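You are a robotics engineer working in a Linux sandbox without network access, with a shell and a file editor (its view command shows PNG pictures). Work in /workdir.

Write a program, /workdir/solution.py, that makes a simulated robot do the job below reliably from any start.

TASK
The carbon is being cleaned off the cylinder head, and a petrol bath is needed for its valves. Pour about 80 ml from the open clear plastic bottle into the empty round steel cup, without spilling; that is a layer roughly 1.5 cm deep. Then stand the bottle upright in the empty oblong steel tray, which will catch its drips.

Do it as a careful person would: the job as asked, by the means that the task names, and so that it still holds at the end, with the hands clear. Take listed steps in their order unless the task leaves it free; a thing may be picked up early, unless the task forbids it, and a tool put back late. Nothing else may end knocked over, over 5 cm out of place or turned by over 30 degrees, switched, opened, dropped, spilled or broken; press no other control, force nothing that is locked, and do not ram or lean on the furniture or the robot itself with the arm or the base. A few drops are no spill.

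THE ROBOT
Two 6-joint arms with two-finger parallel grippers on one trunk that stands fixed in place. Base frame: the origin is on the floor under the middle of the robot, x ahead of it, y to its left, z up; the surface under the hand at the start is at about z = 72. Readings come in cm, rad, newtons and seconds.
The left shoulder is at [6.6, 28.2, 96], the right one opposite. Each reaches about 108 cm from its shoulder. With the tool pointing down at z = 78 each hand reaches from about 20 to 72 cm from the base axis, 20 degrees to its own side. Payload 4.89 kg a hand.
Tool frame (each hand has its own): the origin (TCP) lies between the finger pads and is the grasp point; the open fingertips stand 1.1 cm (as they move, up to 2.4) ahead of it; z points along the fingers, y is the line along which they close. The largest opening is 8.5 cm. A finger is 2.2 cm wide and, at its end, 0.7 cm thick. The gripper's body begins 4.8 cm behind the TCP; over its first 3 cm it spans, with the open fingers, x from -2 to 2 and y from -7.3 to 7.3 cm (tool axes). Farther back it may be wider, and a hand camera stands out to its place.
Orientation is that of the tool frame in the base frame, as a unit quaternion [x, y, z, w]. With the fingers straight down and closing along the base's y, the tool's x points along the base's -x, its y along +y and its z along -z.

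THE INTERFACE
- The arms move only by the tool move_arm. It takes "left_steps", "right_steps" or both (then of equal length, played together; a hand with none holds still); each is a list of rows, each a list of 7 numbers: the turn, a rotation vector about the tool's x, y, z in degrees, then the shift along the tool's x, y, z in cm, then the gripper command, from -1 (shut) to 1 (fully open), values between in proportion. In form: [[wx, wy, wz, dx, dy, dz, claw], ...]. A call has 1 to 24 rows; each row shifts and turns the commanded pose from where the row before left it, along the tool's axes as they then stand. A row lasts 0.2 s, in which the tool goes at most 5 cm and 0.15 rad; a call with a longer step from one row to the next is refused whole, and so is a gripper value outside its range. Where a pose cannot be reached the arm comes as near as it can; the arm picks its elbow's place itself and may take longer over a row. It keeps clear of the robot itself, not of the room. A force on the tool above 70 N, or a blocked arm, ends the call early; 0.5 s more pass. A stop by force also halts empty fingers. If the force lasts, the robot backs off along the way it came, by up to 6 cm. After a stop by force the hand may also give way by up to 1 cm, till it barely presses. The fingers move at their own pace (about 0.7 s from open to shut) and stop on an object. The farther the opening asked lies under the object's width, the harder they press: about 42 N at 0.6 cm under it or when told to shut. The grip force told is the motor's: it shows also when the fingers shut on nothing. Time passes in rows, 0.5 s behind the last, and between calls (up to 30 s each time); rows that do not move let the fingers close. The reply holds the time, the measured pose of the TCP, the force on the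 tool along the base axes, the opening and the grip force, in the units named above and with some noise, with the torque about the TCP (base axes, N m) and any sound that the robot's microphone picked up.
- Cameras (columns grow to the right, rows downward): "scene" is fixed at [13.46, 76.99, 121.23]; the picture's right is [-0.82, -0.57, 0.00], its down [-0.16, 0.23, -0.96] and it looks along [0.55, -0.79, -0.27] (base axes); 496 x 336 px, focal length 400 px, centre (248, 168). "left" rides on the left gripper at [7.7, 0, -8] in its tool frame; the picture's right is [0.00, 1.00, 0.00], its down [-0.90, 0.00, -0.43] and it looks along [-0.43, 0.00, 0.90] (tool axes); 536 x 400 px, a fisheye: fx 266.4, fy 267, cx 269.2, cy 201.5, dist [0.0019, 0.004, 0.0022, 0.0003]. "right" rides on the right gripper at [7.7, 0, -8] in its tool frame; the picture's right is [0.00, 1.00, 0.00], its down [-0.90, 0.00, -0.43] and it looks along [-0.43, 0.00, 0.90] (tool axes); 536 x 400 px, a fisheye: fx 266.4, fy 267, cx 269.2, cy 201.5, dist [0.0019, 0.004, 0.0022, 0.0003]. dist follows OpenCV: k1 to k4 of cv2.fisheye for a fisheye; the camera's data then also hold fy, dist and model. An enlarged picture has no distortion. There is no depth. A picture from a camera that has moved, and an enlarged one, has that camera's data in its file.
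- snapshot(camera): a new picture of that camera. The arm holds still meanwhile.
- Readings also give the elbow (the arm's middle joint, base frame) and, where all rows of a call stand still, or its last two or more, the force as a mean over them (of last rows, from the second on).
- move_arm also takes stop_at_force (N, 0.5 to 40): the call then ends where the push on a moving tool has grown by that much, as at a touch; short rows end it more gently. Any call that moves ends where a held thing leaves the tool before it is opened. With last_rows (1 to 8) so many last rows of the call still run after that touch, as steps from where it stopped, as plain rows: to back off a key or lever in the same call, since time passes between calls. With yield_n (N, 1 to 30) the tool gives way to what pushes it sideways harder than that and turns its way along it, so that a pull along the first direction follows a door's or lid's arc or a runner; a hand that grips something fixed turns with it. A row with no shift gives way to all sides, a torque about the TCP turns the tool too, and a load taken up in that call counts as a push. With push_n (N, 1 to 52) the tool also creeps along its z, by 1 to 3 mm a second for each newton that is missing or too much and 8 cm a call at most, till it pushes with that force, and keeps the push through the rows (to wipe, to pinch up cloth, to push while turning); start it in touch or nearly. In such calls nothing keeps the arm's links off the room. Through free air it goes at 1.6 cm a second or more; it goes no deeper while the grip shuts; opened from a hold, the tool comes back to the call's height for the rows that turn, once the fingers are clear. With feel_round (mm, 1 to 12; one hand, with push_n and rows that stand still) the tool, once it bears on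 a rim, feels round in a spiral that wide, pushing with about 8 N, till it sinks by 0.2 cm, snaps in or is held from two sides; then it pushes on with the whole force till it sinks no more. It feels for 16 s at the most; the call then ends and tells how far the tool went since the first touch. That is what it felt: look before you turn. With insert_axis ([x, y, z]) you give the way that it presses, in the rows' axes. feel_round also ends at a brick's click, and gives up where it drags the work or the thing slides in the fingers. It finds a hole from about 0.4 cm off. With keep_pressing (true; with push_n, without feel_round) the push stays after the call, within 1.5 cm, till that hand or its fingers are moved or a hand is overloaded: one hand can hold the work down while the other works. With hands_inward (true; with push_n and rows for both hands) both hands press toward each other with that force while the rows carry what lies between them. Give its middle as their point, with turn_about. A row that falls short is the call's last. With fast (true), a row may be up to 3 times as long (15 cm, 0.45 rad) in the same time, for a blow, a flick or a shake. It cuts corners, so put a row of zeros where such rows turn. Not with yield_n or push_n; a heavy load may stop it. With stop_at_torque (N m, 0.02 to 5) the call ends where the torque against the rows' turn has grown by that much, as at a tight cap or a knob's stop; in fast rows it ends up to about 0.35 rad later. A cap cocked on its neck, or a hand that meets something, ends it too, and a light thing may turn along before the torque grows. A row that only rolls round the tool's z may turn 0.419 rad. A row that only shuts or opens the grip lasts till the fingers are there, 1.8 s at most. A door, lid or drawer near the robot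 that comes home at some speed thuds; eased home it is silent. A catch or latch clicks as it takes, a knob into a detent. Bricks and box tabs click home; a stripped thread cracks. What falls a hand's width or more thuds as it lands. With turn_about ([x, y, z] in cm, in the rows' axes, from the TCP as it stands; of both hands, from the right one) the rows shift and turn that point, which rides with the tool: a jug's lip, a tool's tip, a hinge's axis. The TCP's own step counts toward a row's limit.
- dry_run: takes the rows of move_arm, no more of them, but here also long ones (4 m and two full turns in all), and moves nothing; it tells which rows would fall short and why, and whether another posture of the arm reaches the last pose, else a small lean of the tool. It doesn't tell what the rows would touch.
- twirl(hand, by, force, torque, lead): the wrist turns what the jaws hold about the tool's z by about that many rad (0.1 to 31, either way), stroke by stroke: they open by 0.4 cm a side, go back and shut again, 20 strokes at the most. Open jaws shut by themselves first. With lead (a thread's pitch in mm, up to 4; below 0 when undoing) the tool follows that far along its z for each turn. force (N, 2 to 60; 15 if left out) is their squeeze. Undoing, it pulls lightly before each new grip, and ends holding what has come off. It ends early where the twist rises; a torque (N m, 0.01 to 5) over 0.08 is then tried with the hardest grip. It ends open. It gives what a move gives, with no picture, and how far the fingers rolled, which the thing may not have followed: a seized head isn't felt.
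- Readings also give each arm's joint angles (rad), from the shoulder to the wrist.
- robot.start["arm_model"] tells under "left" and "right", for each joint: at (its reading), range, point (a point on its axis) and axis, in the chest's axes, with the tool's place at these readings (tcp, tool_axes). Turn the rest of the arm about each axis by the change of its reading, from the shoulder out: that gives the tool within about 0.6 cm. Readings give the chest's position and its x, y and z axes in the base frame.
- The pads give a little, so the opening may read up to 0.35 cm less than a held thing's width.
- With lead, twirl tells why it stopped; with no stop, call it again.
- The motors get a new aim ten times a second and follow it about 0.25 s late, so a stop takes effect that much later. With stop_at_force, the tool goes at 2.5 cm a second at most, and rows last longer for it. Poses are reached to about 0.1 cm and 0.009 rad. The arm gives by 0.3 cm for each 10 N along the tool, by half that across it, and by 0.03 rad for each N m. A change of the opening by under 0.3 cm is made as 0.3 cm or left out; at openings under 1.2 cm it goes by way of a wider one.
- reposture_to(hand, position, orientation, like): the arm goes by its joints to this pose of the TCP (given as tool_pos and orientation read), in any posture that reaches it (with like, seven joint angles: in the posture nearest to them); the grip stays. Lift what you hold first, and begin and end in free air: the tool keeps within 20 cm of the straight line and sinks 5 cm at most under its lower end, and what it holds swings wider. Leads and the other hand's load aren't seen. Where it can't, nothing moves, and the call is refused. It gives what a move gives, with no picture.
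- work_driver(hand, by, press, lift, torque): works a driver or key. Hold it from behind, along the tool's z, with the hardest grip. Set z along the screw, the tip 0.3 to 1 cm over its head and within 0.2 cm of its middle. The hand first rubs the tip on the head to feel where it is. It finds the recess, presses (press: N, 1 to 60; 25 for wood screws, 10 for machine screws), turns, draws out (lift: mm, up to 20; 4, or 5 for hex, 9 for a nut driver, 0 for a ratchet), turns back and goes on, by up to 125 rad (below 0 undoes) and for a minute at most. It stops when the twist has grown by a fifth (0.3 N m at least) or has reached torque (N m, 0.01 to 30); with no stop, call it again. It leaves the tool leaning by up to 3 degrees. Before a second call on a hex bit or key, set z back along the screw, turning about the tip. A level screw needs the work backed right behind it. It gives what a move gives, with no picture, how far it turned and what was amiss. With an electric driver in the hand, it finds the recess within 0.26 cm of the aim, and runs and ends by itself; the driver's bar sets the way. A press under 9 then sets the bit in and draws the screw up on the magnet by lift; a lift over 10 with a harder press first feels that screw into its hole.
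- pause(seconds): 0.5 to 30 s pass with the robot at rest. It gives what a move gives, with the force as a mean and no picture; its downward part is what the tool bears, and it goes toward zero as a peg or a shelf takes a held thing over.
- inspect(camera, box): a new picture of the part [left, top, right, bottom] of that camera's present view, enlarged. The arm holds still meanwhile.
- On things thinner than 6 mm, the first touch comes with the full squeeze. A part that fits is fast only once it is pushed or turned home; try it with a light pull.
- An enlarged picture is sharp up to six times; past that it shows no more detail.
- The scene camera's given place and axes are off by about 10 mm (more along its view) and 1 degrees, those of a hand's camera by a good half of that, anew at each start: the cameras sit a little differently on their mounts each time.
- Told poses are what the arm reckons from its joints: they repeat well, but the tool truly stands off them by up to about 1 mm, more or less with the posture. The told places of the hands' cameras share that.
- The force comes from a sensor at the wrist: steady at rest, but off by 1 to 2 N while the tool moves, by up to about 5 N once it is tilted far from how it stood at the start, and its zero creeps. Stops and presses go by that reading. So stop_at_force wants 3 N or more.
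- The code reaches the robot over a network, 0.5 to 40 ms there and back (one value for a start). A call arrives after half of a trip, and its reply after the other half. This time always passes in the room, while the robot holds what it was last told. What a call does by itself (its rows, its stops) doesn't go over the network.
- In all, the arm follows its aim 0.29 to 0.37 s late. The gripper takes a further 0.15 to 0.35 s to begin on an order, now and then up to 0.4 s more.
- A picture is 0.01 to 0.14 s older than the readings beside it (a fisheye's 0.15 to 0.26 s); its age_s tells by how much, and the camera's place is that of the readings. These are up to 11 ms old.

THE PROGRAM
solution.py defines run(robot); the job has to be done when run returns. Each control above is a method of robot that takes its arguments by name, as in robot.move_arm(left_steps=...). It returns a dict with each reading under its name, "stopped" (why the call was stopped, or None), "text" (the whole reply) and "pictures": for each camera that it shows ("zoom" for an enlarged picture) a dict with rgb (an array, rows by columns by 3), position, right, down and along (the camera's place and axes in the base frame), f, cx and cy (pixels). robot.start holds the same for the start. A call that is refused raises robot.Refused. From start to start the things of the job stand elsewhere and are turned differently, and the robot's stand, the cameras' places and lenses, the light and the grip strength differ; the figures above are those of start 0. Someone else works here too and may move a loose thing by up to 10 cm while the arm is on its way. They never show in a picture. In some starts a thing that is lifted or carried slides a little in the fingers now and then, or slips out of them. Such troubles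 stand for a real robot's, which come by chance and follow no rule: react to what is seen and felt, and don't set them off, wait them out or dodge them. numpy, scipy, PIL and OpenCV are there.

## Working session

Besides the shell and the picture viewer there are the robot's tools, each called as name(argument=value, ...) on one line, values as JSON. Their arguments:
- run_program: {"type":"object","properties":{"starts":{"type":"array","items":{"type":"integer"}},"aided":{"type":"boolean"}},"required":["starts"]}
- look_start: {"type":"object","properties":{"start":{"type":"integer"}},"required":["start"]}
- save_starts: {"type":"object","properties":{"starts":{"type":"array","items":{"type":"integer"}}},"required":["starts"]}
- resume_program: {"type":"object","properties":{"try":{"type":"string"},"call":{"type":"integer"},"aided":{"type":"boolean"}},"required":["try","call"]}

Start 0 reads:
clock: 0.0
left_tool_pos: [56.11, 30.86, 115.96]
left_orientation: [0.0, 1.0, 0.0, 0.0]
left_contact_force: [0.0, 0.0, 0.0]
left_moment: [0.0, 0.0, 0.0]
left_grip_width: 8.52
left_gripper_force: 0.0
left_joint angles: [-0.045, 0.009, 0.0, 1.518, 1.527, 1.571, -0.045]
left_elbow: [6.38, 41.3, 138.5]
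right_tool_pos: [46.63, -8.72, 114.97]
right_orientation: [0.0, 1.0, 0.0, 0.0]
right_contact_force: [0.0, 0.0, 0.0]
right_moment: [0.0, 0.0, 0.0]
right_grip_width: 8.52
right_gripper_force: 0.1
right_joint angles: [0.428, 0.037, 0.0, 1.517, 1.555, 1.571, 0.428]
right_elbow: [7.1, -40.71, 138.51]
chest position: [-0.01, 0.0, 96.0]
chest axes: [[1.0, 0.0, 0.0], [0.0, 1.0, 0.0], [0.0, 0.0, 1.0]]
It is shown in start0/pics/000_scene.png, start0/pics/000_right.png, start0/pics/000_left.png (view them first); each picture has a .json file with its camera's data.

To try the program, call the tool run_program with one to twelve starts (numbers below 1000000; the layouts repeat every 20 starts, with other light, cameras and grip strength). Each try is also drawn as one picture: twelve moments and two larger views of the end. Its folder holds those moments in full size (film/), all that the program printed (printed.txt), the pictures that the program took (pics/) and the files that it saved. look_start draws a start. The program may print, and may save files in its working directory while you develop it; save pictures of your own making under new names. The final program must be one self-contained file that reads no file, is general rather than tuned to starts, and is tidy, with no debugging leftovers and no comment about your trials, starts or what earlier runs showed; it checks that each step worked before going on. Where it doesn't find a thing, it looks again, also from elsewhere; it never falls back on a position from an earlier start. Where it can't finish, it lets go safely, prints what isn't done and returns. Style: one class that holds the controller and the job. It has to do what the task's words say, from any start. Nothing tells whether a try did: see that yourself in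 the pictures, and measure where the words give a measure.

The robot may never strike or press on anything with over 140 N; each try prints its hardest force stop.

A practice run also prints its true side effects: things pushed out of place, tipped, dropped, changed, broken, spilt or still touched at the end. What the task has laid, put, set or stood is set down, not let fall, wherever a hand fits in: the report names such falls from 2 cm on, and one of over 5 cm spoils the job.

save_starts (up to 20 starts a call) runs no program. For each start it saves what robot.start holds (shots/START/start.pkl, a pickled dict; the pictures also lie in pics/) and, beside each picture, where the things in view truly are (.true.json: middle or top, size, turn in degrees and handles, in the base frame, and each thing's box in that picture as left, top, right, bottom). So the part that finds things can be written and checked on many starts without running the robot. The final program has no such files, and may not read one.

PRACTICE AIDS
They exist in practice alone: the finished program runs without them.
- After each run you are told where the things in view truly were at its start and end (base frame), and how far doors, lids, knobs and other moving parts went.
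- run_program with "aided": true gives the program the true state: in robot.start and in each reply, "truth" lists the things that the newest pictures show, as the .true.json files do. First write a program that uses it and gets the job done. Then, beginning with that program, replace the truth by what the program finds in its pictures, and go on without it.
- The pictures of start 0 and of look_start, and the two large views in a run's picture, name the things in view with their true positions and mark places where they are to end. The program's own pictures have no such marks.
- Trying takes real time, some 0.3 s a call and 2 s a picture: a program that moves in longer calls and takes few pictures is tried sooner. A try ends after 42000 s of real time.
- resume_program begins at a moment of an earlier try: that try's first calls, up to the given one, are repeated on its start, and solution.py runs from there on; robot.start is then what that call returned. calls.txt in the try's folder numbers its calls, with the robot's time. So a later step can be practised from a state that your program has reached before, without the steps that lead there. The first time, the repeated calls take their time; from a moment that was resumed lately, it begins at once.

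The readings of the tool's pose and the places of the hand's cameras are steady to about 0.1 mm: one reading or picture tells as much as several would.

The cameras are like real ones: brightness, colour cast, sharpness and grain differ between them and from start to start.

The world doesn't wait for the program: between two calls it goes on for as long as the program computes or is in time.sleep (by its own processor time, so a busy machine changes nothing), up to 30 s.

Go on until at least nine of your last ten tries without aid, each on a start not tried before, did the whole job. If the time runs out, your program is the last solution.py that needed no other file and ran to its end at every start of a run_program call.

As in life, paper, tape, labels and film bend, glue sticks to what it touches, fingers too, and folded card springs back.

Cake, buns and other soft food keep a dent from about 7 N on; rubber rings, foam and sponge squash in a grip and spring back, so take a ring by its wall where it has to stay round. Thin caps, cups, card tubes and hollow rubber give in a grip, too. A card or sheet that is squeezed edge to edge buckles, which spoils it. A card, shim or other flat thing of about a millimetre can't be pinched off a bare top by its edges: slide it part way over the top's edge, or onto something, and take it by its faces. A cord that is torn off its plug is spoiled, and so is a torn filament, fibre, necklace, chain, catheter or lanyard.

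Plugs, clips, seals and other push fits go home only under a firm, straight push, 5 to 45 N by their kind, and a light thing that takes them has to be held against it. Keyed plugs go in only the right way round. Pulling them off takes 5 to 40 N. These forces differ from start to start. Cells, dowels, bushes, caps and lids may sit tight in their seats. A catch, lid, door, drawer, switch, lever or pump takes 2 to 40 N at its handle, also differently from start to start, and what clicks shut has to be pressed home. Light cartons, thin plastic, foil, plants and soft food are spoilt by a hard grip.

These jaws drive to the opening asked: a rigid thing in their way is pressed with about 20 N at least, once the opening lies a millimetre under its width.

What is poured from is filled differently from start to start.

```bash
cd /workdir; ls -laR . | head -50; cat start0/pics/*.json; nproc; free -g; python3 -c "import cv2, scipy, numpy, sys; print(cv2.__version__, scipy.__version__, numpy.__version__, sys.version)"
```

```text
.:
total 16
drwxr-xr-x  4 agent agent 4096 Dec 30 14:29 .
drwxr-xr-x 22 root  root  4096 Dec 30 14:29 ..
drwxr-xr-x  2 agent agent 4096 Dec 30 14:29 pics
drwxr-xr-x  3 agent agent 4096 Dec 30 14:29 start0

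./pics:
total 8
drwxr-xr-x 2 agent agent 4096 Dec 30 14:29 .
drwxr-xr-x 4 agent agent 4096 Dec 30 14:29 ..

./start0:
total 12
drwxr-xr-x 3 agent agent 4096 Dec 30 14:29 .
drwxr-xr-x 4 agent agent 4096 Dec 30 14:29 ..
drwxr-xr-x 2 agent agent 4096 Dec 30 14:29 pics

./start0/pics:
total 872
drwxr-xr-x 2 agent agent   4096 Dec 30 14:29 .
drwxr-xr-x 3 agent agent   4096 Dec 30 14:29 ..
-rw-r--r-- 1 agent agent    268 Jan  1  1970 000_left.json
-rw-r--r-- 1 agent agent 291338 Jan  1  1970 000_left.png
-rw-r--r-- 1 agent agent    267 Jan  1  1970 000_right.json
-rw-r--r-- 1 agent agent 321131 Jan  1  1970 000_right.png
-rw-r--r-- 1 agent agent    196 Jan  1  1970 000_scene.json
-rw-r--r-- 1 agent agent 253066 Jan  1  1970 000_scene.png
{"position": [48.45, 30.83, 123.96], "right": [0.0013, 1.0, 0.0002], "down": [0.9025, -0.0012, 0.4308], "along": [0.4308, -0.0004, -0.9025], "f": 266.4, "cx": 269.2, "cy": 201.5, "fy": 267.0, "dist": [0.0019, 0.004, 0.0022, 0.0003], "model": "fisheye", "age_s": 0.203}{"position": [38.97, -8.73, 122.87], "right": [0.0006, 1.0, 0.0001], "down": [0.9021, -0.0006, 0.4316], "along": [0.4316, -0.0002, -0.9021], "f": 266.4, "cx": 269.2, "cy": 201.5, "fy": 267.0, "dist": [0.0019, 0.004, 0.0022, 0.0003], "model": "fisheye", "age_s": 0.21}{"position": [13.46, 76.99, 121.23], "right": [-0.8204, -0.5718, 0.0], "down": [-0.157, 0.2252, -0.9616], "along": [0.5499, -0.7889, -0.2745], "f": 400.3, "cx": 248.0, "cy": 168.0, "age_s": 0.071}2
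               total        used        free      shared  buff/cache   available
Mem:               3           0           3           0           0           3
Swap:              0           0           0
4.12.0 1.16.1 2.3.5 3.13.15 (main, Aug  5 2026, 12:25:43) [GCC 15.3.0]
```

View /workdir/start0/pics/000_scene.png

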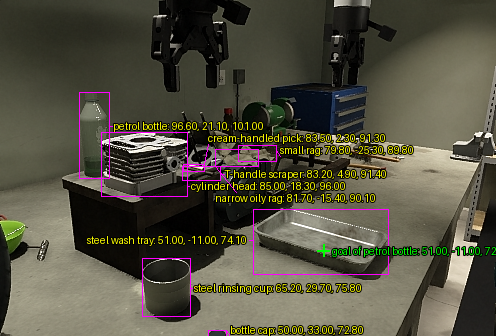

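View /workdir/start0/pics/000_left.png

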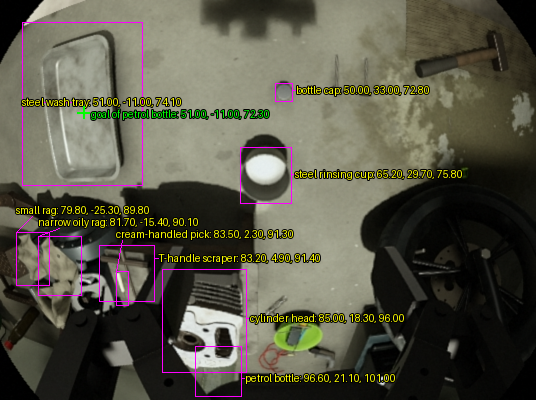

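View /workdir/start0/pics/000_right.png

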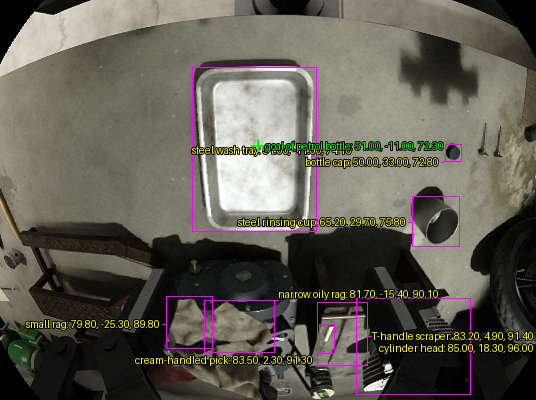

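save_starts(starts=[0,1,2,3,4,5,6,7,8,9,10,11,12,13,14,15,16,17,18,19])

```text
shots/0: start.pkl, pics/000_scene.true.json, pics/000_right.true.json, pics/000_left.true.json
shots/1: start.pkl, pics/000_scene.true.json, pics/000_right.true.json, pics/000_left.true.json
shots/2: start.pkl, pics/000_scene.true.json, pics/000_right.true.json, pics/000_left.true.json
shots/3: start.pkl, pics/000_scene.true.json, pics/000_right.true.json, pics/000_left.true.json
shots/4: start.pkl, pics/000_scene.true.json, pics/000_right.true.json, pics/000_left.true.json
shots/5: start.pkl, pics/000_scene.true.json, pics/000_right.true.json, pics/000_left.true.json
shots/6: start.pkl, pics/000_scene.true.json, pics/000_right.true.json, pics/000_left.true.json
shots/7: start.pkl, pics/000_scene.true.json, pics/000_right.true.json, pics/000_left.true.json
shots/8: start.pkl, pics/000_scene.true.json, pics/000_right.true.json, pics/000_left.true.json
shots/9: start.pkl, pics/000_scene.true.json, pics/000_right.true.json, pics/000_left.true.json
shots/10: start.pkl, pics/000_scene.true.json, pics/000_right.true.json, pics/000_left.true.json
shots/11: start.pkl, pics/000_scene.true.json, pics/000_right.true.json, pics/000_left.true.json
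shots/12: start.pkl, pics/000_scene.true.json, pics/000_right.true.json, pics/000_left.true.json
shots/13: start.pkl, pics/000_scene.true.json, pics/000_right.true.json, pics/000_left.true.json
shots/14: start.pkl, pics/000_scene.true.json, pics/000_right.true.json, pics/000_left.true.json
shots/15: start.pkl, pics/000_scene.true.json, pics/000_right.true.json, pics/000_left.true.json
shots/16: start.pkl, pics/000_scene.true.json, pics/000_right.true.json, pics/000_left.true.json
shots/17: start.pkl, pics/000_scene.true.json, pics/000_right.true.json, pics/000_left.true.json
shots/18: start.pkl, pics/000_scene.true.json, pics/000_right.true.json, pics/000_left.true.json
shots/19: start.pkl, pics/000_scene.true.json, pics/000_right.true.json, pics/000_left.true.json
```

```bash
cd /workdir; ls shots/0 shots/0/pics; cat shots/0/pics/000_scene.true.json; echo; python3 -c "
import pickle,pprint
d=pickle.load(open('shots/0/start.pkl','rb'))
for k,v in d.items():
    if k=='pictures':
        for c,p in v.items(): print(c,{a:(b.shape if a=='rgb' else b) for a,b in p.items()})
    else: print(k,':',v)
"
```

```text
shots/0:
pics
start.pkl

shots/0/pics:
000_left.json
000_left.png
000_left.true.json
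000_right.json
000_right.png
000_right.true.json
000_scene.json
000_scene.png
000_scene.true.json
{"time_s": 0.0, "things": [{"name": "petrol bottle", "centre": [96.6, 21.1, 101.0], "size": [6.3, 6.3, 20.0], "yaw": -90.0, "tilt": 0, "foot_top_z": [91.0, 111.0], "box": [79, 92, 109, 178]}, {"name": "steel rinsing cup", "centre": [65.2, 29.7, 75.8], "size": [9.2, 9.0, 7.5], "yaw": -21.0, "tilt": 0, "foot_top_z": [72.0, 79.5], "box": [142, 258, 190, 316]}, {"name": "wash tray", "top": [51.0, -11.0, 72.3], "size": [15.0, 26.0], "yaw": -88.0}, {"name": "cylinder head", "centre": [85.0, 18.3, 96.0], "size": [17.8, 21.5, 10.0], "yaw": -90.0, "tilt": 0, "foot_top_z": [91.0, 101.0], "box": [101, 132, 187, 196]}, {"name": "T-handle scraper", "centre": [83.2, 4.9, 91.4], "size": [20.6, 10.0, 1.2], "yaw": 177.0, "tilt": 1, "foot_top_z": [90.6, 92.2], "box": [182, 166, 220, 180]}, {"name": "steel wash tray", "centre": [51.0, -11.0, 74.1], "size": [18.8, 30.0, 4.2], "yaw": -90.0, "tilt": 0, "foot_top_z": [72.0, 76.2], "box": [253, 209, 388, 274]}, {"name": "bottle cap", "centre": [50.0, 33.0, 72.8], "size": [3.2, 3.2, 1.7], "yaw": -90.0, "tilt": 0, "foot_top_z": [72.0, 73.7], "box": [208, 330, 226, 336]}, {"name": "cream-handled pick", "centre": [83.5, 2.3, 91.3], "size": [10.0, 0.9, 0.9], "yaw": -6.0, "tilt": 18, "foot_top_z": [90.7, 92.0], "box": [183, 164, 204, 171]}, {"name": "narrow oily rag", "centre": [81.7, -15.4, 90.1], "corners": [[88.7, -14.7, 92.1], [81.3, -8.1, 91.6], [74.1, -16.5, 88.7], [81.2, -23.1, 89.6]], "top_z": 92.4, "own_corners": [[74.1, -16.5, 88.7], [81.2, -23.1, 89.6], [88.7, -14.7, 92.1], [81.3, -8.1, 91.6]], "lies_open": 0.76, "box": [215, 149, 258, 166]}, {"name": "small rag", "centre": [79.8, -25.3, 89.8], "corners": [[85.9, -28.4, 90.9], [84.0, -20.5, 90.1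], [73.7, -22.3, 89.1], [75.9, -29.7, 87.7]], "top_z": 91.6, "own_corners": [[73.7, -22.3, 89.1], [75.9, -29.7, 87.7], [85.9, -28.4, 90.9], [84.0, -20.5, 90.1]], "lies_open": 0.79, "box": [238, 145, 276, 161]}]}
stopped : None
text : clock: 0.0
left_tool_pos: [56.11, 30.86, 115.96]
left_orientation: [0.0, 1.0, 0.0, 0.0]
left_contact_force: [0.0, 0.0, 0.0]
left_moment: [0.0, 0.0, 0.0]
left_grip_width: 8.52
left_gripper_force: 0.0
left_joint angles: [-0.045, 0.009, 0.0, 1.518, 1.527, 1.571, -0.045]
left_elbow: [6.38, 41.3, 138.5]
right_tool_pos: [46.63, -8.72, 114.97]
right_orientation: [0.0, 1.0, 0.0, 0.0]
right_contact_force: [0.0, 0.0, 0.0]
right_moment: [0.0, 0.0, 0.0]
right_grip_width: 8.52
right_gripper_force: 0.1
right_joint angles: [0.428, 0.037, 0.0, 1.517, 1.555, 1.571, 0.428]
right_elbow: [7.1, -40.71, 138.51]
chest position: [-0.01, 0.0, 96.0]
chest axes: [[1.0, 0.0, 0.0], [0.0, 1.0, 0.0], [0.0, 0.0, 1.0]]
clock : 0.0
left_tool_pos : [56.11, 30.86, 115.96]
left_orientation : [0.0, 1.0, 0.0, 0.0]
left_contact_force : [0.0, 0.0, 0.0]
left_moment : [0.0, 0.0, 0.0]
left_grip_width : 8.52
left_gripper_force : 0.0
left_joint angles : [-0.045, 0.009, 0.0, 1.518, 1.527, 1.571, -0.045]
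left_elbow : [6.38, 41.3, 138.5]
right_tool_pos : [46.63, -8.72, 114.97]
right_orientation : [0.0, 1.0, 0.0, 0.0]
right_contact_force : [0.0, 0.0, 0.0]
right_moment : [0.0, 0.0, 0.0]
right_grip_width : 8.52
right_gripper_force : 0.1
right_joint angles : [0.428, 0.037, 0.0, 1.517, 1.555, 1.571, 0.428]
right_elbow : [7.1, -40.71, 138.51]
chest position : [-0.01, 0.0, 96.0]
chest axes : [[1.0, 0.0, 0.0], [0.0, 1.0, 0.0], [0.0, 0.0, 1.0]]
scene {'position': array([ 13.46,  76.99, 121.23]), 'right': array([-0.8204, -0.5718,  0.    ]), 'down': array([-0.157 ,  0.2252, -0.9616]), 'along': array([ 0.5499, -0.7889, -0.2745]), 'f': 400.3, 'cx': 248.0, 'cy': 168.0, 'age_s': 0.071, 'rgb': (336, 496, 3)}
right {'position': array([ 38.97,  -8.73, 122.87]), 'right': array([6.e-04, 1.e+00, 1.e-04]), 'down': array([ 9.021e-01, -6.000e-04,  4.316e-01]), 'along': array([ 4.316e-01, -2.000e-04, -9.021e-01]), 'f': 266.4, 'cx': 269.2, 'cy': 201.5, 'fy': 267.0, 'dist': array([0.0019, 0.004 , 0.0022, 0.0003]), 'model': 'fisheye', 'age_s': 0.21, 'rgb': (400, 536, 3)}
left {'position': array([ 48.45,  30.83, 123.96]), 'right': array([1.3e-03, 1.0e+00, 2.0e-04]), 'down': array([ 0.9025, -0.0012,  0.4308]), 'along': array([ 4.308e-01, -4.000e-04, -9.025e-01]), 'f': 266.4, 'cx': 269.2, 'cy': 201.5, 'fy': 267.0, 'dist': array([0.0019, 0.004 , 0.0022, 0.0003]), 'model': 'fisheye', 'age_s': 0.203, 'rgb': (400, 536, 3)}
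arm_model : {'left': {'at': [-0.04503, 0.0096, 0.0, 1.51844, 1.52786, 1.57097, -0.04538], 'range': [[-2.96706, 2.96706], [-1.65806, 1.95477], [0.0, 0.0], [0.03491, 2.86234], [-1.15192, 4.76475], [-2.96706, 2.96706], [-3.05433, 3.05433]], 'point': [[6.0, 42.0, 0.0], [6.62, 28.21, 0.0], [6.62, 28.21, 0.0], [6.44, 41.32, 42.5], [45.56, 43.08, 44.18], [46.14, 30.4, 44.18], [56.12, 30.85, 34.17]], 'axis': [[0.0, 0.0, -1.0], [-0.0451, 0.999, 0.0], [0.0, 0.0, 0.0], [-0.0451, 0.999, 0.0], [0.0451, -0.999, 0.0], [0.999, 0.0451, -0.0002], [0.0002, -0.0002, 1.0]], 'slides': [False, False, False, False, False, False, False], 'tcp': [56.12, 30.85, 19.97], 'tool_axes': [[-1.0, 0.0002, 0.0002], [0.0002, 1.0, 0.0002], [-0.0002, 0.0002, -1.0]]}, 'right': {'at': [0.42848, 0.03665, 0.0, 1.51669, 1.55422, 1.5708, 0.42795], 'range': [[-2.96706, 2.96706], [-1.65806, 1.95477], [0.0, 0.0], [0.03491, 2.86234], [-1.15192, 4.76475], [-2.96706, 2.96706], [-3.05433, 3.05433]], 'point': [[6.0, -42.0, 0.0], [0.27, -29.45, 0.0], [0.27, -29.45, 0.0], [7.13, -40.72, 42.47], [42.78, -24.44, 43.15], [37.5, -12.88, 43.15], [46.61, -8.73, 33.16]], 'axis': [[0.0, 0.0, 1.0], [-0.4154, 0.9096, 0.0], [0.0, 0.0, 0.0], [-0.4154, 0.9096, 0.0], [0.4154, -0.9096, 0.0], [-0.9096, -0.4154, -0.0009], [0.0008, 0.0003, -1.0]], 'slides': [False, False, False, False, False, False, False], 'tcp': [46.62, -8.72, 18.96], 'tool_axes': [[-1.0, -0.0005, -0.0008], [-0.0005, 1.0, 0.0003], [0.0008, 0.0003, -1.0]]}}
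```

```bash
cd /workdir; cat > tab.py <<'E'
import json,pickle,sys,numpy as np
for s in map(int,sys.argv[1:]):
    T={}
    for c in ['scene','left','right']:
        for t in json.load(open(f'shots/{s}/pics/000_{c}.true.json'))['things']:
            T.setdefault(t['name'],dict(t,cams=''))['cams']+=c[0]
    d=pickle.load(open(f'shots/{s}/start.pkl','rb'))
    print(s,'L',d['left_tool_pos'],'R',d['right_tool_pos'],'chest',d['chest position'],'scene',d['scene']['position'],d['scene']['along'],d['scene']['f'])
    for n in ['petrol bottle','steel rinsing cup','steel wash tray','cylinder head','bottle cap']:
        t=T.get(n)
        print('    ',n,None if t is None else (t['centre'],t['size'],t['yaw'],t['foot_top_z'],t['cams']))
    print('     other',[n for n in T if n not in ['petrol bottle','steel rinsing cup','steel wash tray','cylinder head','bottle cap']])
E
python3 tab.py $(seq 0 19)
python3 -c "
from PIL import Image
for k in range(2):
  im=Image.new('RGB',(496*3,336*4))
  for i in range(10):
    im.paste(Image.open(f'shots/{k*10+i}/pics/000_scene.png'),((i%3)*496,(i//3)*336))
  im.save(f'/tmp/m{k}.png')
"
```

```text
Traceback (most recent call last):
  File "/workdir/tab.py", line 8, in <module>
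    print(s,'L',d['left_tool_pos'],'R',d['right_tool_pos'],'chest',d['chest position'],'scene',d['scene']['position'],d['scene']['along'],d['scene']['f'])
                                                                                               ~^^^^^^^^^
KeyError: 'scene'
```

View /tmp/m0.png

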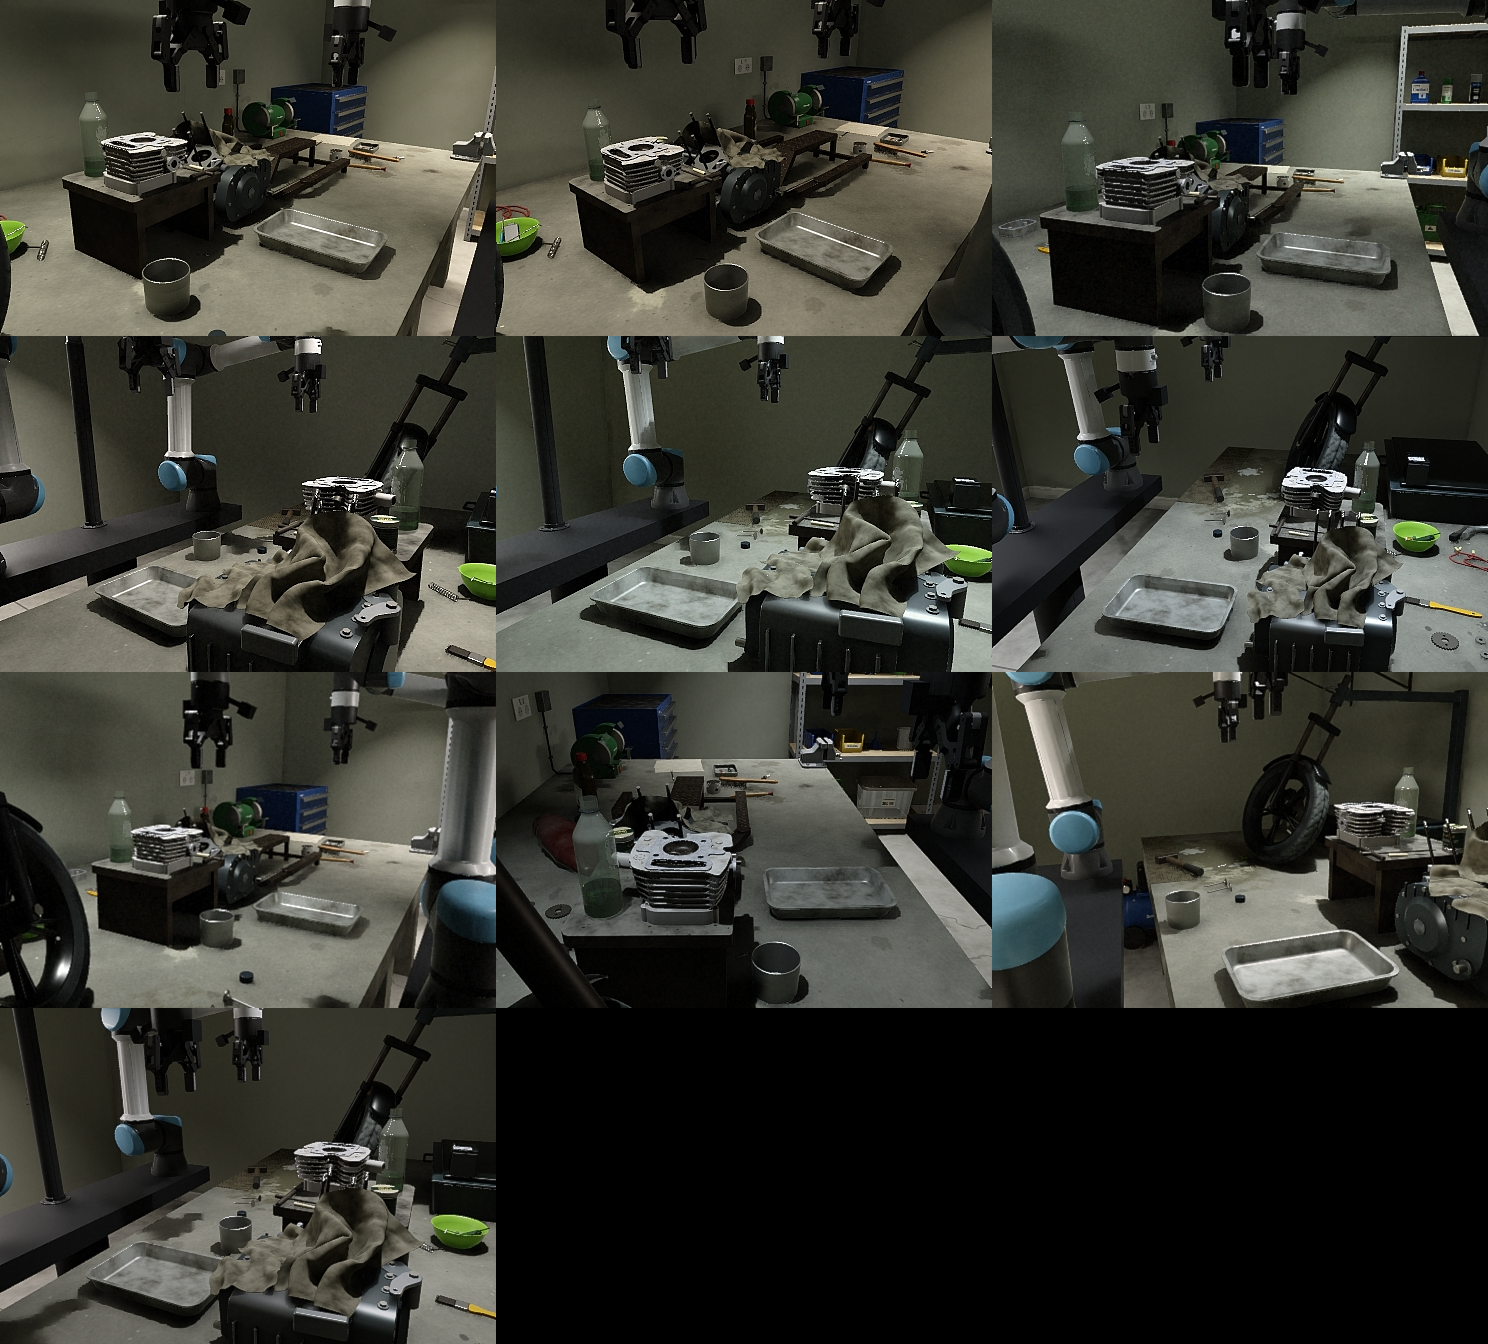

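View /tmp/m1.png

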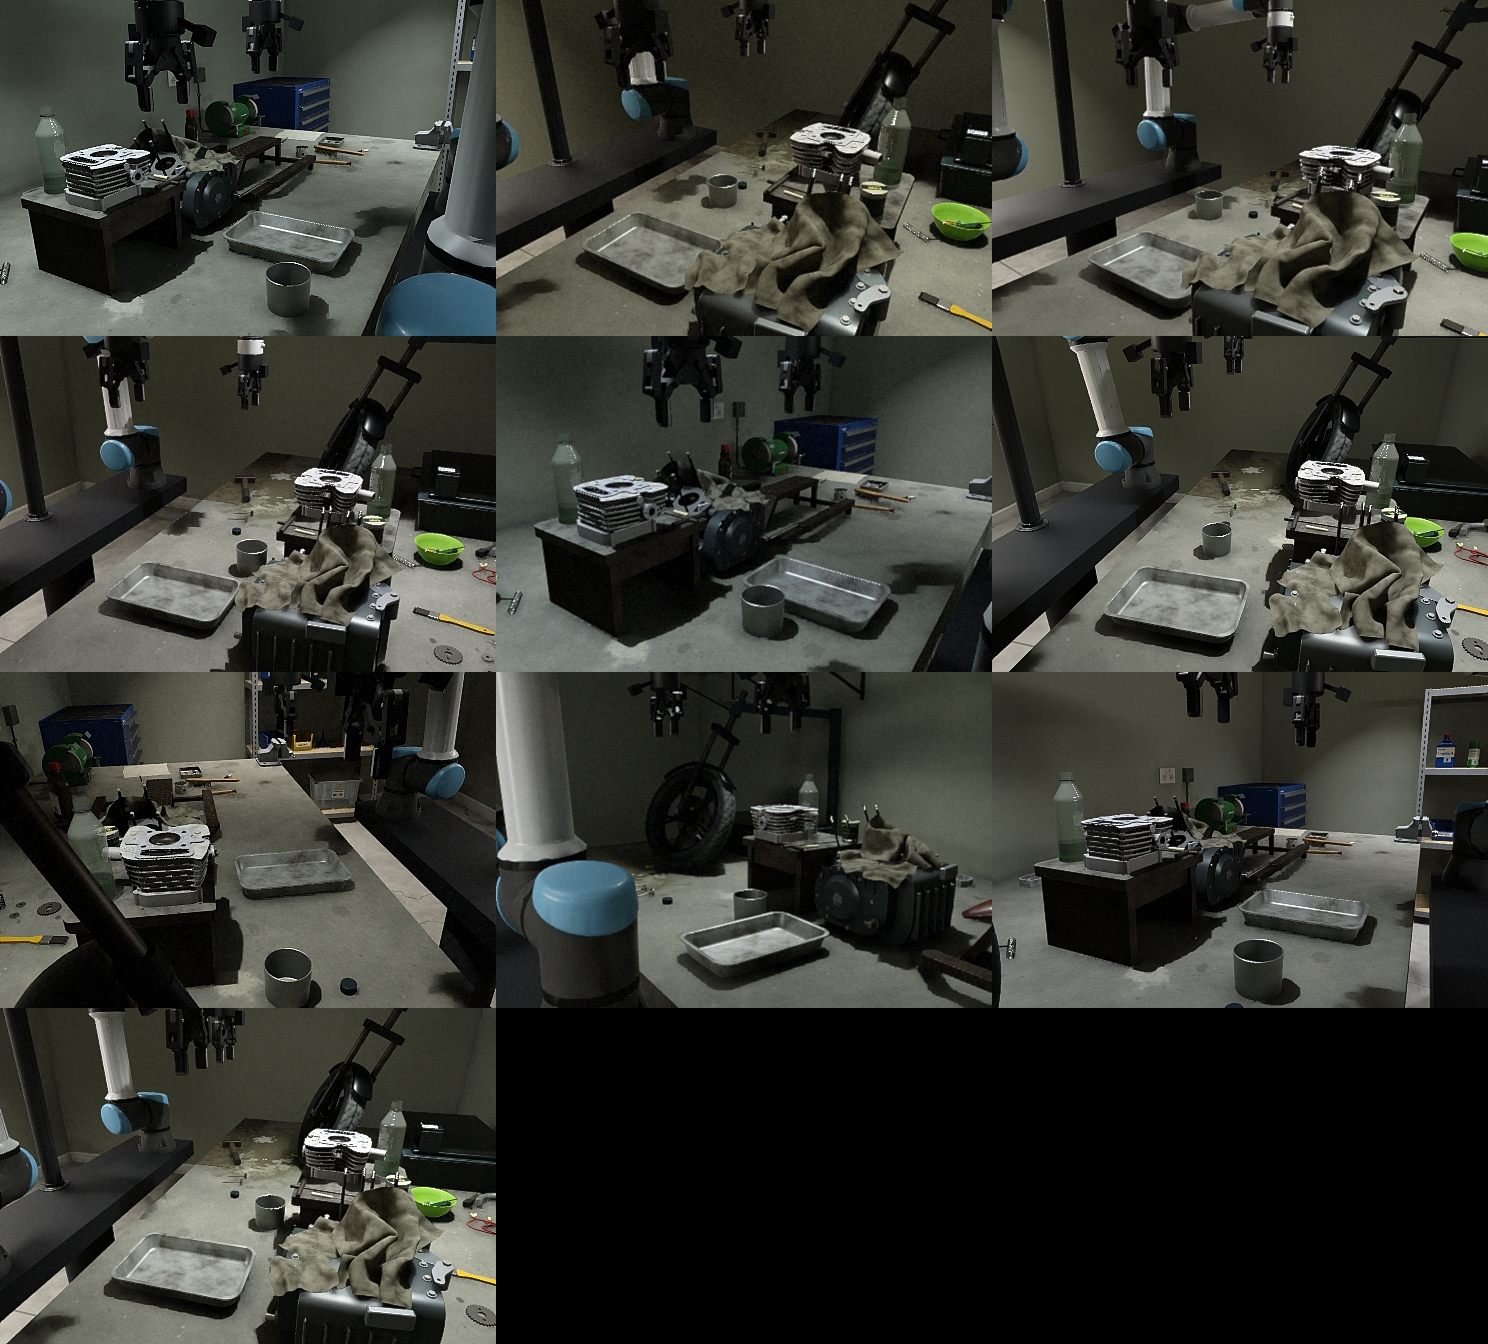

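```bash
cd /workdir; sed -i "s/d\['scene'\]/d['pictures']['scene']/g" tab.py; python3 tab.py $(seq 0 19) | grep -v other; python3 tab.py 0 5 7 | grep other
```

```text
0 L [56.11, 30.86, 115.96] R [46.63, -8.72, 114.97] chest [-0.01, 0.0, 96.0] scene [ 13.46  76.99 121.23] [ 0.5499 -0.7889 -0.2745] 400.3
     petrol bottle ([96.6, 21.1, 101.0], [6.3, 6.3, 20.0], -90.0, [91.0, 111.0], 'slr')
     steel rinsing cup ([65.2, 29.7, 75.8], [9.2, 9.0, 7.5], -21.0, [72.0, 79.5], 'slr')
     steel wash tray ([51.0, -11.0, 74.1], [18.8, 30.0, 4.2], -90.0, [72.0, 76.2], 'slr')
     cylinder head ([85.0, 18.3, 96.0], [17.8, 21.5, 10.0], -90.0, [91.0, 101.0], 'slr')
     bottle cap ([50.0, 33.0, 72.8], [3.2, 3.2, 1.7], -90.0, [72.0, 73.7], 'slr')
1 L [48.7, 27.78, 123.17] R [45.2, -14.11, 122.23] chest [0.0, -0.01, 95.99] scene [  4.1   62.39 127.26] [ 0.6045 -0.719  -0.3429] 391.7
     petrol bottle ([91.6, 16.1, 101.0], [6.3, 6.3, 20.0], -90.0, [91.0, 111.0], 'slr')
     steel rinsing cup ([50.6, 14.3, 75.8], [9.2, 9.0, 7.5], -109.0, [72.0, 79.5], 'slr')
     steel wash tray None
     cylinder head ([80.0, 13.3, 96.0], [17.8, 21.5, 10.0], -90.0, [91.0, 101.0], 'slr')
     bottle cap None
2 L [51.7, 21.66, 116.3] R [57.82, -30.67, 115.72] chest [-0.01, -0.0, 95.98] scene [ 33.65  76.63 113.36] [ 0.3284 -0.9286 -0.1728] 402.7
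     petrol bottle ([91.6, 11.1, 101.0], [6.3, 6.3, 20.0], -90.0, [91.0, 111.0], 'slr')
     steel rinsing cup ([59.8, 10.8, 75.8], [9.2, 9.0, 7.5], -51.0, [72.0, 79.5], 'slr')
     steel wash tray None
     cylinder head ([80.0, 8.3, 96.0], [17.8, 21.5, 10.0], -90.0, [91.0, 101.0], 'slr')
     bottle cap ([45.0, 23.0, 72.8], [3.2, 3.2, 1.7], -90.0, [72.0, 73.7], 'slr')
3 L [58.15, 32.63, 119.01] R [45.06, -14.64, 122.33] chest [-0.01, -0.01, 95.99] scene [108.05 -68.2  114.18] [-0.5632  0.7989 -0.2111] 360.9
     petrol bottle ([91.6, 16.1, 101.0], [6.3, 6.3, 20.0], -90.0, [91.0, 111.0], 'slr')
     steel rinsing cup ([32.3, 14.5, 75.8], [9.2, 9.0, 7.5], 22.0, [72.0, 79.5], 'slr')
     steel wash tray None
     cylinder head ([80.0, 13.3, 96.0], [17.8, 21.5, 10.0], -90.0, [91.0, 101.0], 'slr')
     bottle cap None
4 L [51.98, 29.82, 119.69] R [37.81, -8.74, 123.41] chest [0.02, 0.0, 96.0] scene [ 91.07 -79.27 113.89] [-0.3976  0.8912 -0.2182] 365.6
     petrol bottle ([91.6, 16.1, 101.0], [6.3, 6.3, 20.0], -90.0, [91.0, 111.0], 'slr')
     steel rinsing cup ([38.6, 12.4, 75.8], [9.2, 9.0, 7.5], 120.0, [72.0, 79.5], 'slr')
     steel wash tray None
     cylinder head ([80.0, 13.3, 96.0], [17.8, 21.5, 10.0], -90.0, [91.0, 101.0], 'slr')
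     bottle cap None
5 L [49.54, 26.2, 124.8] R [50.01, -25.33, 118.28] chest [-0.02, 0.0, 96.0] scene [  92.09 -112.47  144.55] [-0.224   0.8889 -0.3996] 461.6
     petrol bottle ([96.6, 11.1, 101.0], [6.3, 6.3, 20.0], -90.0, [91.0, 111.0], 'slr')
     steel rinsing cup ([61.9, 13.0, 75.8], [9.2, 9.0, 7.5], -140.0, [72.0, 79.5], 'slr')
     steel wash tray None
     cylinder head None
     bottle cap None
6 L [56.35, 39.9, 120.58] R [44.94, -15.0, 120.93] chest [0.01, 0.01, 95.98] scene [  8.12 118.59 122.47] [ 0.4423 -0.8786 -0.1801] 461.6
     petrol bottle ([96.6, 21.1, 101.0], [6.3, 6.3, 20.0], -90.0, [91.0, 111.0], 'slr')
     steel rinsing cup ([66.7, 17.9, 75.8], [9.2, 9.0, 7.5], -62.0, [72.0, 79.5], 'slr')
     steel wash tray None
     cylinder head ([85.0, 18.3, 96.0], [17.8, 21.5, 10.0], -90.0, [91.0, 101.0], 'slr')
     bottle cap None
7 L [49.17, 26.94, 116.78] R [52.83, -18.67, 119.42] chest [-0.01, 0.01, 95.99] scene [ 75.46  81.4  133.62] [-0.0514 -0.9124 -0.406 ] 446.0
     petrol bottle ([96.6, 16.1, 101.0], [6.3, 6.3, 20.0], -90.0, [91.0, 111.0], 'slr')
     steel rinsing cup ([66.9, 15.2, 75.8], [9.2, 9.0, 7.5], 91.0, [72.0, 79.5], 'slr')
     steel wash tray None
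     cylinder head ([85.0, 13.3, 96.0], [17.8, 21.5, 10.0], -90.0, [91.0, 101.0], 'slr')
     bottle cap ([50.0, 28.0, 72.8], [3.2, 3.2, 1.7], -90.0, [72.0, 73.7], 'slr')
8 L [48.59, 27.96, 119.81] R [45.44, -13.62, 123.45] chest [-0.02, 0.0, 96.0] scene [ 18.25 -88.06 116.02] [ 0.2827  0.9306 -0.2323] 403.2
     petrol bottle ([96.6, 11.1, 101.0], [6.3, 6.3, 20.0], -90.0, [91.0, 111.0], 'slr')
     steel rinsing cup ([31.6, 12.7, 75.8], [9.2, 9.0, 7.5], -135.0, [72.0, 79.5], 'slr')
     steel wash tray None
     cylinder head None
     bottle cap None
9 L [52.41, 19.92, 117.81] R [53.78, -15.87, 117.38] chest [0.0, -0.0, 95.99] scene [ 98.69 -78.01 122.19] [-0.4075  0.8633 -0.2978] 380.4
     petrol bottle ([91.6, 16.1, 101.0], [6.3, 6.3, 20.0], -90.0, [91.0, 111.0], 'slr')
     steel rinsing cup ([53.3, 7.6, 75.8], [9.2, 9.0, 7.5], -23.0, [72.0, 79.5], 'slr')
     steel wash tray None
     cylinder head ([80.0, 13.3, 96.0], [17.8, 21.5, 10.0], -90.0, [91.0, 101.0], 'slr')
     bottle cap None
10 L [51.25, 22.74, 115.44] R [53.33, -17.41, 118.33] chest [0.01, 0.01, 96.01] scene [  6.88  76.66 125.14] [ 0.4736 -0.8301 -0.2942] 417.4
     petrol bottle ([91.6, 16.1, 101.0], [6.3, 6.3, 20.0], -90.0, [91.0, 111.0], 'slr')
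     steel rinsing cup ([35.8, 7.4, 75.8], [9.2, 9.0, 7.5], 129.0, [72.0, 79.5], 'slr')
     steel wash tray None
     cylinder head ([80.0, 13.3, 96.0], [17.8, 21.5, 10.0], -90.0, [91.0, 101.0], 'slr')
     bottle cap ([45.0, 28.0, 72.8], [3.2, 3.2, 1.7], -90.0, [72.0, 73.7], 'slr')
11 L [51.4, 22.39, 117.38] R [52.26, -20.28, 116.88] chest [0.01, -0.01, 96.03] scene [102.76 -72.08 130.3 ] [-0.4677  0.7954 -0.3855] 383.6
     petrol bottle ([91.6, 16.1, 101.0], [6.3, 6.3, 20.0], -90.0, [91.0, 111.0], 'slr')
     steel rinsing cup ([45.0, 16.2, 75.8], [9.2, 9.0, 7.5], -177.0, [72.0, 79.5], 'slr')
     steel wash tray ([46.0, -16.0, 74.1], [18.8, 30.0, 4.2], -90.0, [72.0, 76.2], 'slr')
     cylinder head ([80.0, 13.3, 96.0], [17.8, 21.5, 10.0], -90.0, [91.0, 101.0], 'slr')
     bottle cap None
12 L [55.82, 31.37, 117.24] R [53.16, -17.82, 116.9] chest [-0.0, -0.01, 96.02] scene [110.   -70.26 118.6 ] [-0.5289  0.8068 -0.2633] 364.6
     petrol bottle ([96.6, 16.1, 101.0], [6.3, 6.3, 20.0], -90.0, [91.0, 111.0], 'slr')
     steel rinsing cup ([37.4, 20.2, 75.8], [9.2, 9.0, 7.5], 141.0, [72.0, 79.5], 'slr')
     steel wash tray ([51.0, -16.0, 74.1], [18.8, 30.0, 4.2], -90.0, [72.0, 76.2], 'slr')
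     cylinder head ([85.0, 13.3, 96.0], [17.8, 21.5, 10.0], -90.0, [91.0, 101.0], 'slr')
     bottle cap ([50.0, 28.0, 72.8], [3.2, 3.2, 1.7], -90.0, [72.0, 73.7], 'slr')
13 L [53.46, 30.48, 116.04] R [43.54, -18.82, 123.99] chest [-0.01, 0.01, 96.0] scene [ 104.76 -105.78  140.57] [-0.3204  0.8701 -0.3745] 461.6
     petrol bottle ([96.6, 16.1, 101.0], [6.3, 6.3, 20.0], -90.0, [91.0, 111.0], 'slr')
     steel rinsing cup ([63.3, 7.4, 75.8], [9.2, 9.0, 7.5], 178.0, [72.0, 79.5], 'slr')
     steel wash tray None
     cylinder head ([85.0, 13.3, 96.0], [17.8, 21.5, 10.0], -90.0, [91.0, 101.0], 'slr')
     bottle cap ([50.0, 28.0, 72.8], [3.2, 3.2, 1.7], -90.0, [72.0, 73.7], 'slr')
14 L [52.74, 19.1, 116.77] R [53.18, -17.66, 116.71] chest [0.01, 0.0, 96.01] scene [  7.41  65.71 122.86] [ 0.5761 -0.7688 -0.2775] 418.5
     petrol bottle ([91.6, 16.1, 101.0], [6.3, 6.3, 20.0], -90.0, [91.0, 111.0], 'slr')
     steel rinsing cup ([49.7, 0.9, 75.8], [9.2, 9.0, 7.5], 80.0, [72.0, 79.5], 'slr')
     steel wash tray ([46.0, -16.0, 74.1], [18.8, 30.0, 4.2], -90.0, [72.0, 76.2], 'slr')
     cylinder head ([80.0, 13.3, 96.0], [17.8, 21.5, 10.0], -90.0, [91.0, 101.0], 'slr')
     bottle cap None
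15 L [47.47, 29.86, 124.38] R [46.02, -11.64, 119.1] chest [0.01, -0.0, 96.0] scene [ 75.41 -77.84 130.2 ] [-0.2163  0.8856 -0.411 ] 347.4
     petrol bottle ([91.6, 16.1, 101.0], [6.3, 6.3, 20.0], -90.0, [91.0, 111.0], 'slr')
     steel rinsing cup ([46.6, 12.3, 75.8], [9.2, 9.0, 7.5], 76.0, [72.0, 79.5], 'slr')
     steel wash tray None
     cylinder head ([80.0, 13.3, 96.0], [17.8, 21.5, 10.0], -90.0, [91.0, 101.0], 'slr')
     bottle cap None
16 L [55.0, 36.0, 120.38] R [53.54, -16.67, 115.35] chest [-0.01, 0.01, 95.99] scene [ 78.14  88.43 134.16] [-0.1255 -0.8982 -0.4214] 419.0
     petrol bottle ([96.6, 16.1, 101.0], [6.3, 6.3, 20.0], -90.0, [91.0, 111.0], 'slr')
     steel rinsing cup ([62.2, 27.0, 75.8], [9.2, 9.0, 7.5], 169.0, [72.0, 79.5], 'slr')
     steel wash tray ([51.0, -16.0, 74.1], [18.8, 30.0, 4.2], -90.0, [72.0, 76.2], 'slr')
     cylinder head ([85.0, 13.3, 96.0], [17.8, 21.5, 10.0], -90.0, [91.0, 101.0], 'slr')
     bottle cap None
17 L [44.89, 15.23, 122.71] R [50.84, -23.74, 122.3] chest [-0.01, 0.0, 95.99] scene [-10.15 -97.02 116.53] [ 0.5685  0.8008 -0.1887] 461.6
     petrol bottle ([96.6, 16.1, 101.0], [6.3, 6.3, 20.0], -90.0, [91.0, 111.0], 'slr')
     steel rinsing cup ([62.0, 1.4, 75.8], [9.2, 9.0, 7.5], -124.0, [72.0, 79.5], 'slr')
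     steel wash tray None
     cylinder head None
     bottle cap None
18 L [50.53, 24.33, 120.35] R [45.78, -12.53, 117.68] chest [-0.01, -0.01, 95.99] scene [ 18.37  79.98 112.95] [ 0.4249 -0.8857 -0.1872] 395.2
     petrol bottle ([91.6, 16.1, 101.0], [6.3, 6.3, 20.0], -90.0, [91.0, 111.0], 'slr')
     steel rinsing cup ([44.8, 18.3, 75.8], [9.2, 9.0, 7.5], 63.0, [72.0, 79.5], 'slr')
     steel wash tray ([46.0, -16.0, 74.1], [18.8, 30.0, 4.2], -90.0, [72.0, 76.2], 'slr')
     cylinder head ([80.0, 13.3, 96.0], [17.8, 21.5, 10.0], -90.0, [91.0, 101.0], 'slr')
     bottle cap None
19 L [45.1, 14.65, 119.87] R [51.1, -23.07, 122.17] chest [0.02, 0.0, 96.01] scene [ 78.07 -87.06 131.29] [-0.2019  0.8935 -0.4012] 368.1
     petrol bottle ([91.6, 11.1, 101.0], [6.3, 6.3, 20.0], -90.0, [91.0, 111.0], 'slr')
     steel rinsing cup ([60.5, 8.5, 75.8], [9.2, 9.0, 7.5], -147.0, [72.0, 79.5], 'slr')
     steel wash tray None
     cylinder head ([80.0, 8.3, 96.0], [17.8, 21.5, 10.0], -90.0, [91.0, 101.0], 'slr')
     bottle cap None
     other ['wash tray', 'T-handle scraper', 'cream-handled pick', 'narrow oily rag', 'small rag']
     other ['wash tray', 'narrow oily rag', 'small rag', 'T-handle scraper', 'cream-handled pick']
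     other ['wash tray', 'narrow oily rag', 'T-handle scraper', 'small rag', 'cream-handled pick']
```

```bash
cd /workdir; python3 - <<'E'
import json
for s in range(20):
    T={}
    for c in ['scene','left','right']:
        for t in json.load(open(f'shots/{s}/pics/000_{c}.true.json'))['things']:
            T.setdefault(t['name'],t)
    print(s,T.get('wash tray'), T['petrol bottle']['centre'])
E
python3 -c "
from PIL import Image
for c in ['left','right']:
  im=Image.new('RGB',(536*3,400*3))
  for i in range(9):
    im.paste(Image.open(f'shots/{i*2+1}/pics/000_{c}.png'),((i%3)*536,(i//3)*400))
  im.save(f'/tmp/m{c}.png')
"
```

```text
0 {'name': 'wash tray', 'top': [51.0, -11.0, 72.3], 'size': [15.0, 26.0], 'yaw': -88.0} [96.6, 21.1, 101.0]
1 {'name': 'wash tray', 'top': [46.0, -16.0, 72.3], 'size': [15.0, 26.0], 'yaw': -89.0} [91.6, 16.1, 101.0]
2 {'name': 'wash tray', 'top': [46.0, -21.0, 72.3], 'size': [15.0, 26.0], 'yaw': -89.0} [91.6, 11.1, 101.0]
3 {'name': 'wash tray', 'top': [46.0, -16.0, 72.3], 'size': [15.0, 26.0], 'yaw': -89.0} [91.6, 16.1, 101.0]
4 {'name': 'wash tray', 'top': [46.0, -16.0, 72.3], 'size': [15.0, 26.0], 'yaw': -89.0} [91.6, 16.1, 101.0]
5 {'name': 'wash tray', 'top': [51.0, -21.0, 72.3], 'size': [15.0, 26.0], 'yaw': -89.0} [96.6, 11.1, 101.0]
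6 {'name': 'wash tray', 'top': [51.0, -11.0, 72.3], 'size': [15.0, 26.0], 'yaw': -88.0} [96.6, 21.1, 101.0]
7 {'name': 'wash tray', 'top': [51.0, -16.0, 72.3], 'size': [15.0, 26.0], 'yaw': -89.0} [96.6, 16.1, 101.0]
8 {'name': 'wash tray', 'top': [51.0, -21.0, 72.3], 'size': [15.0, 26.0], 'yaw': -89.0} [96.6, 11.1, 101.0]
9 {'name': 'wash tray', 'top': [46.0, -16.0, 72.3], 'size': [15.0, 26.0], 'yaw': -89.0} [91.6, 16.1, 101.0]
10 {'name': 'wash tray', 'top': [46.0, -16.0, 72.3], 'size': [15.0, 26.0], 'yaw': -88.0} [91.6, 16.1, 101.0]
11 {'name': 'wash tray', 'top': [46.0, -16.0, 72.3], 'size': [15.0, 26.0], 'yaw': -89.0} [91.6, 16.1, 101.0]
12 {'name': 'wash tray', 'top': [51.0, -16.0, 72.3], 'size': [15.0, 26.0], 'yaw': -88.0} [96.6, 16.1, 101.0]
13 {'name': 'wash tray', 'top': [51.0, -16.0, 72.3], 'size': [15.0, 26.0], 'yaw': -88.0} [96.6, 16.1, 101.0]
14 {'name': 'wash tray', 'top': [46.0, -16.0, 72.3], 'size': [15.0, 26.0], 'yaw': -88.0} [91.6, 16.1, 101.0]
15 {'name': 'wash tray', 'top': [46.0, -16.0, 72.3], 'size': [15.0, 26.0], 'yaw': -88.0} [91.6, 16.1, 101.0]
16 {'name': 'wash tray', 'top': [51.0, -16.0, 72.3], 'size': [15.0, 26.0], 'yaw': -88.0} [96.6, 16.1, 101.0]
17 {'name': 'wash tray', 'top': [51.0, -16.0, 72.3], 'size': [15.0, 26.0], 'yaw': -89.0} [96.6, 16.1, 101.0]
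18 {'name': 'wash tray', 'top': [46.0, -16.0, 72.3], 'size': [15.0, 26.0], 'yaw': -88.0} [91.6, 16.1, 101.0]
19 {'name': 'wash tray', 'top': [46.0, -21.0, 72.3], 'size': [15.0, 26.0], 'yaw': -89.0} [91.6, 11.1, 101.0]
```

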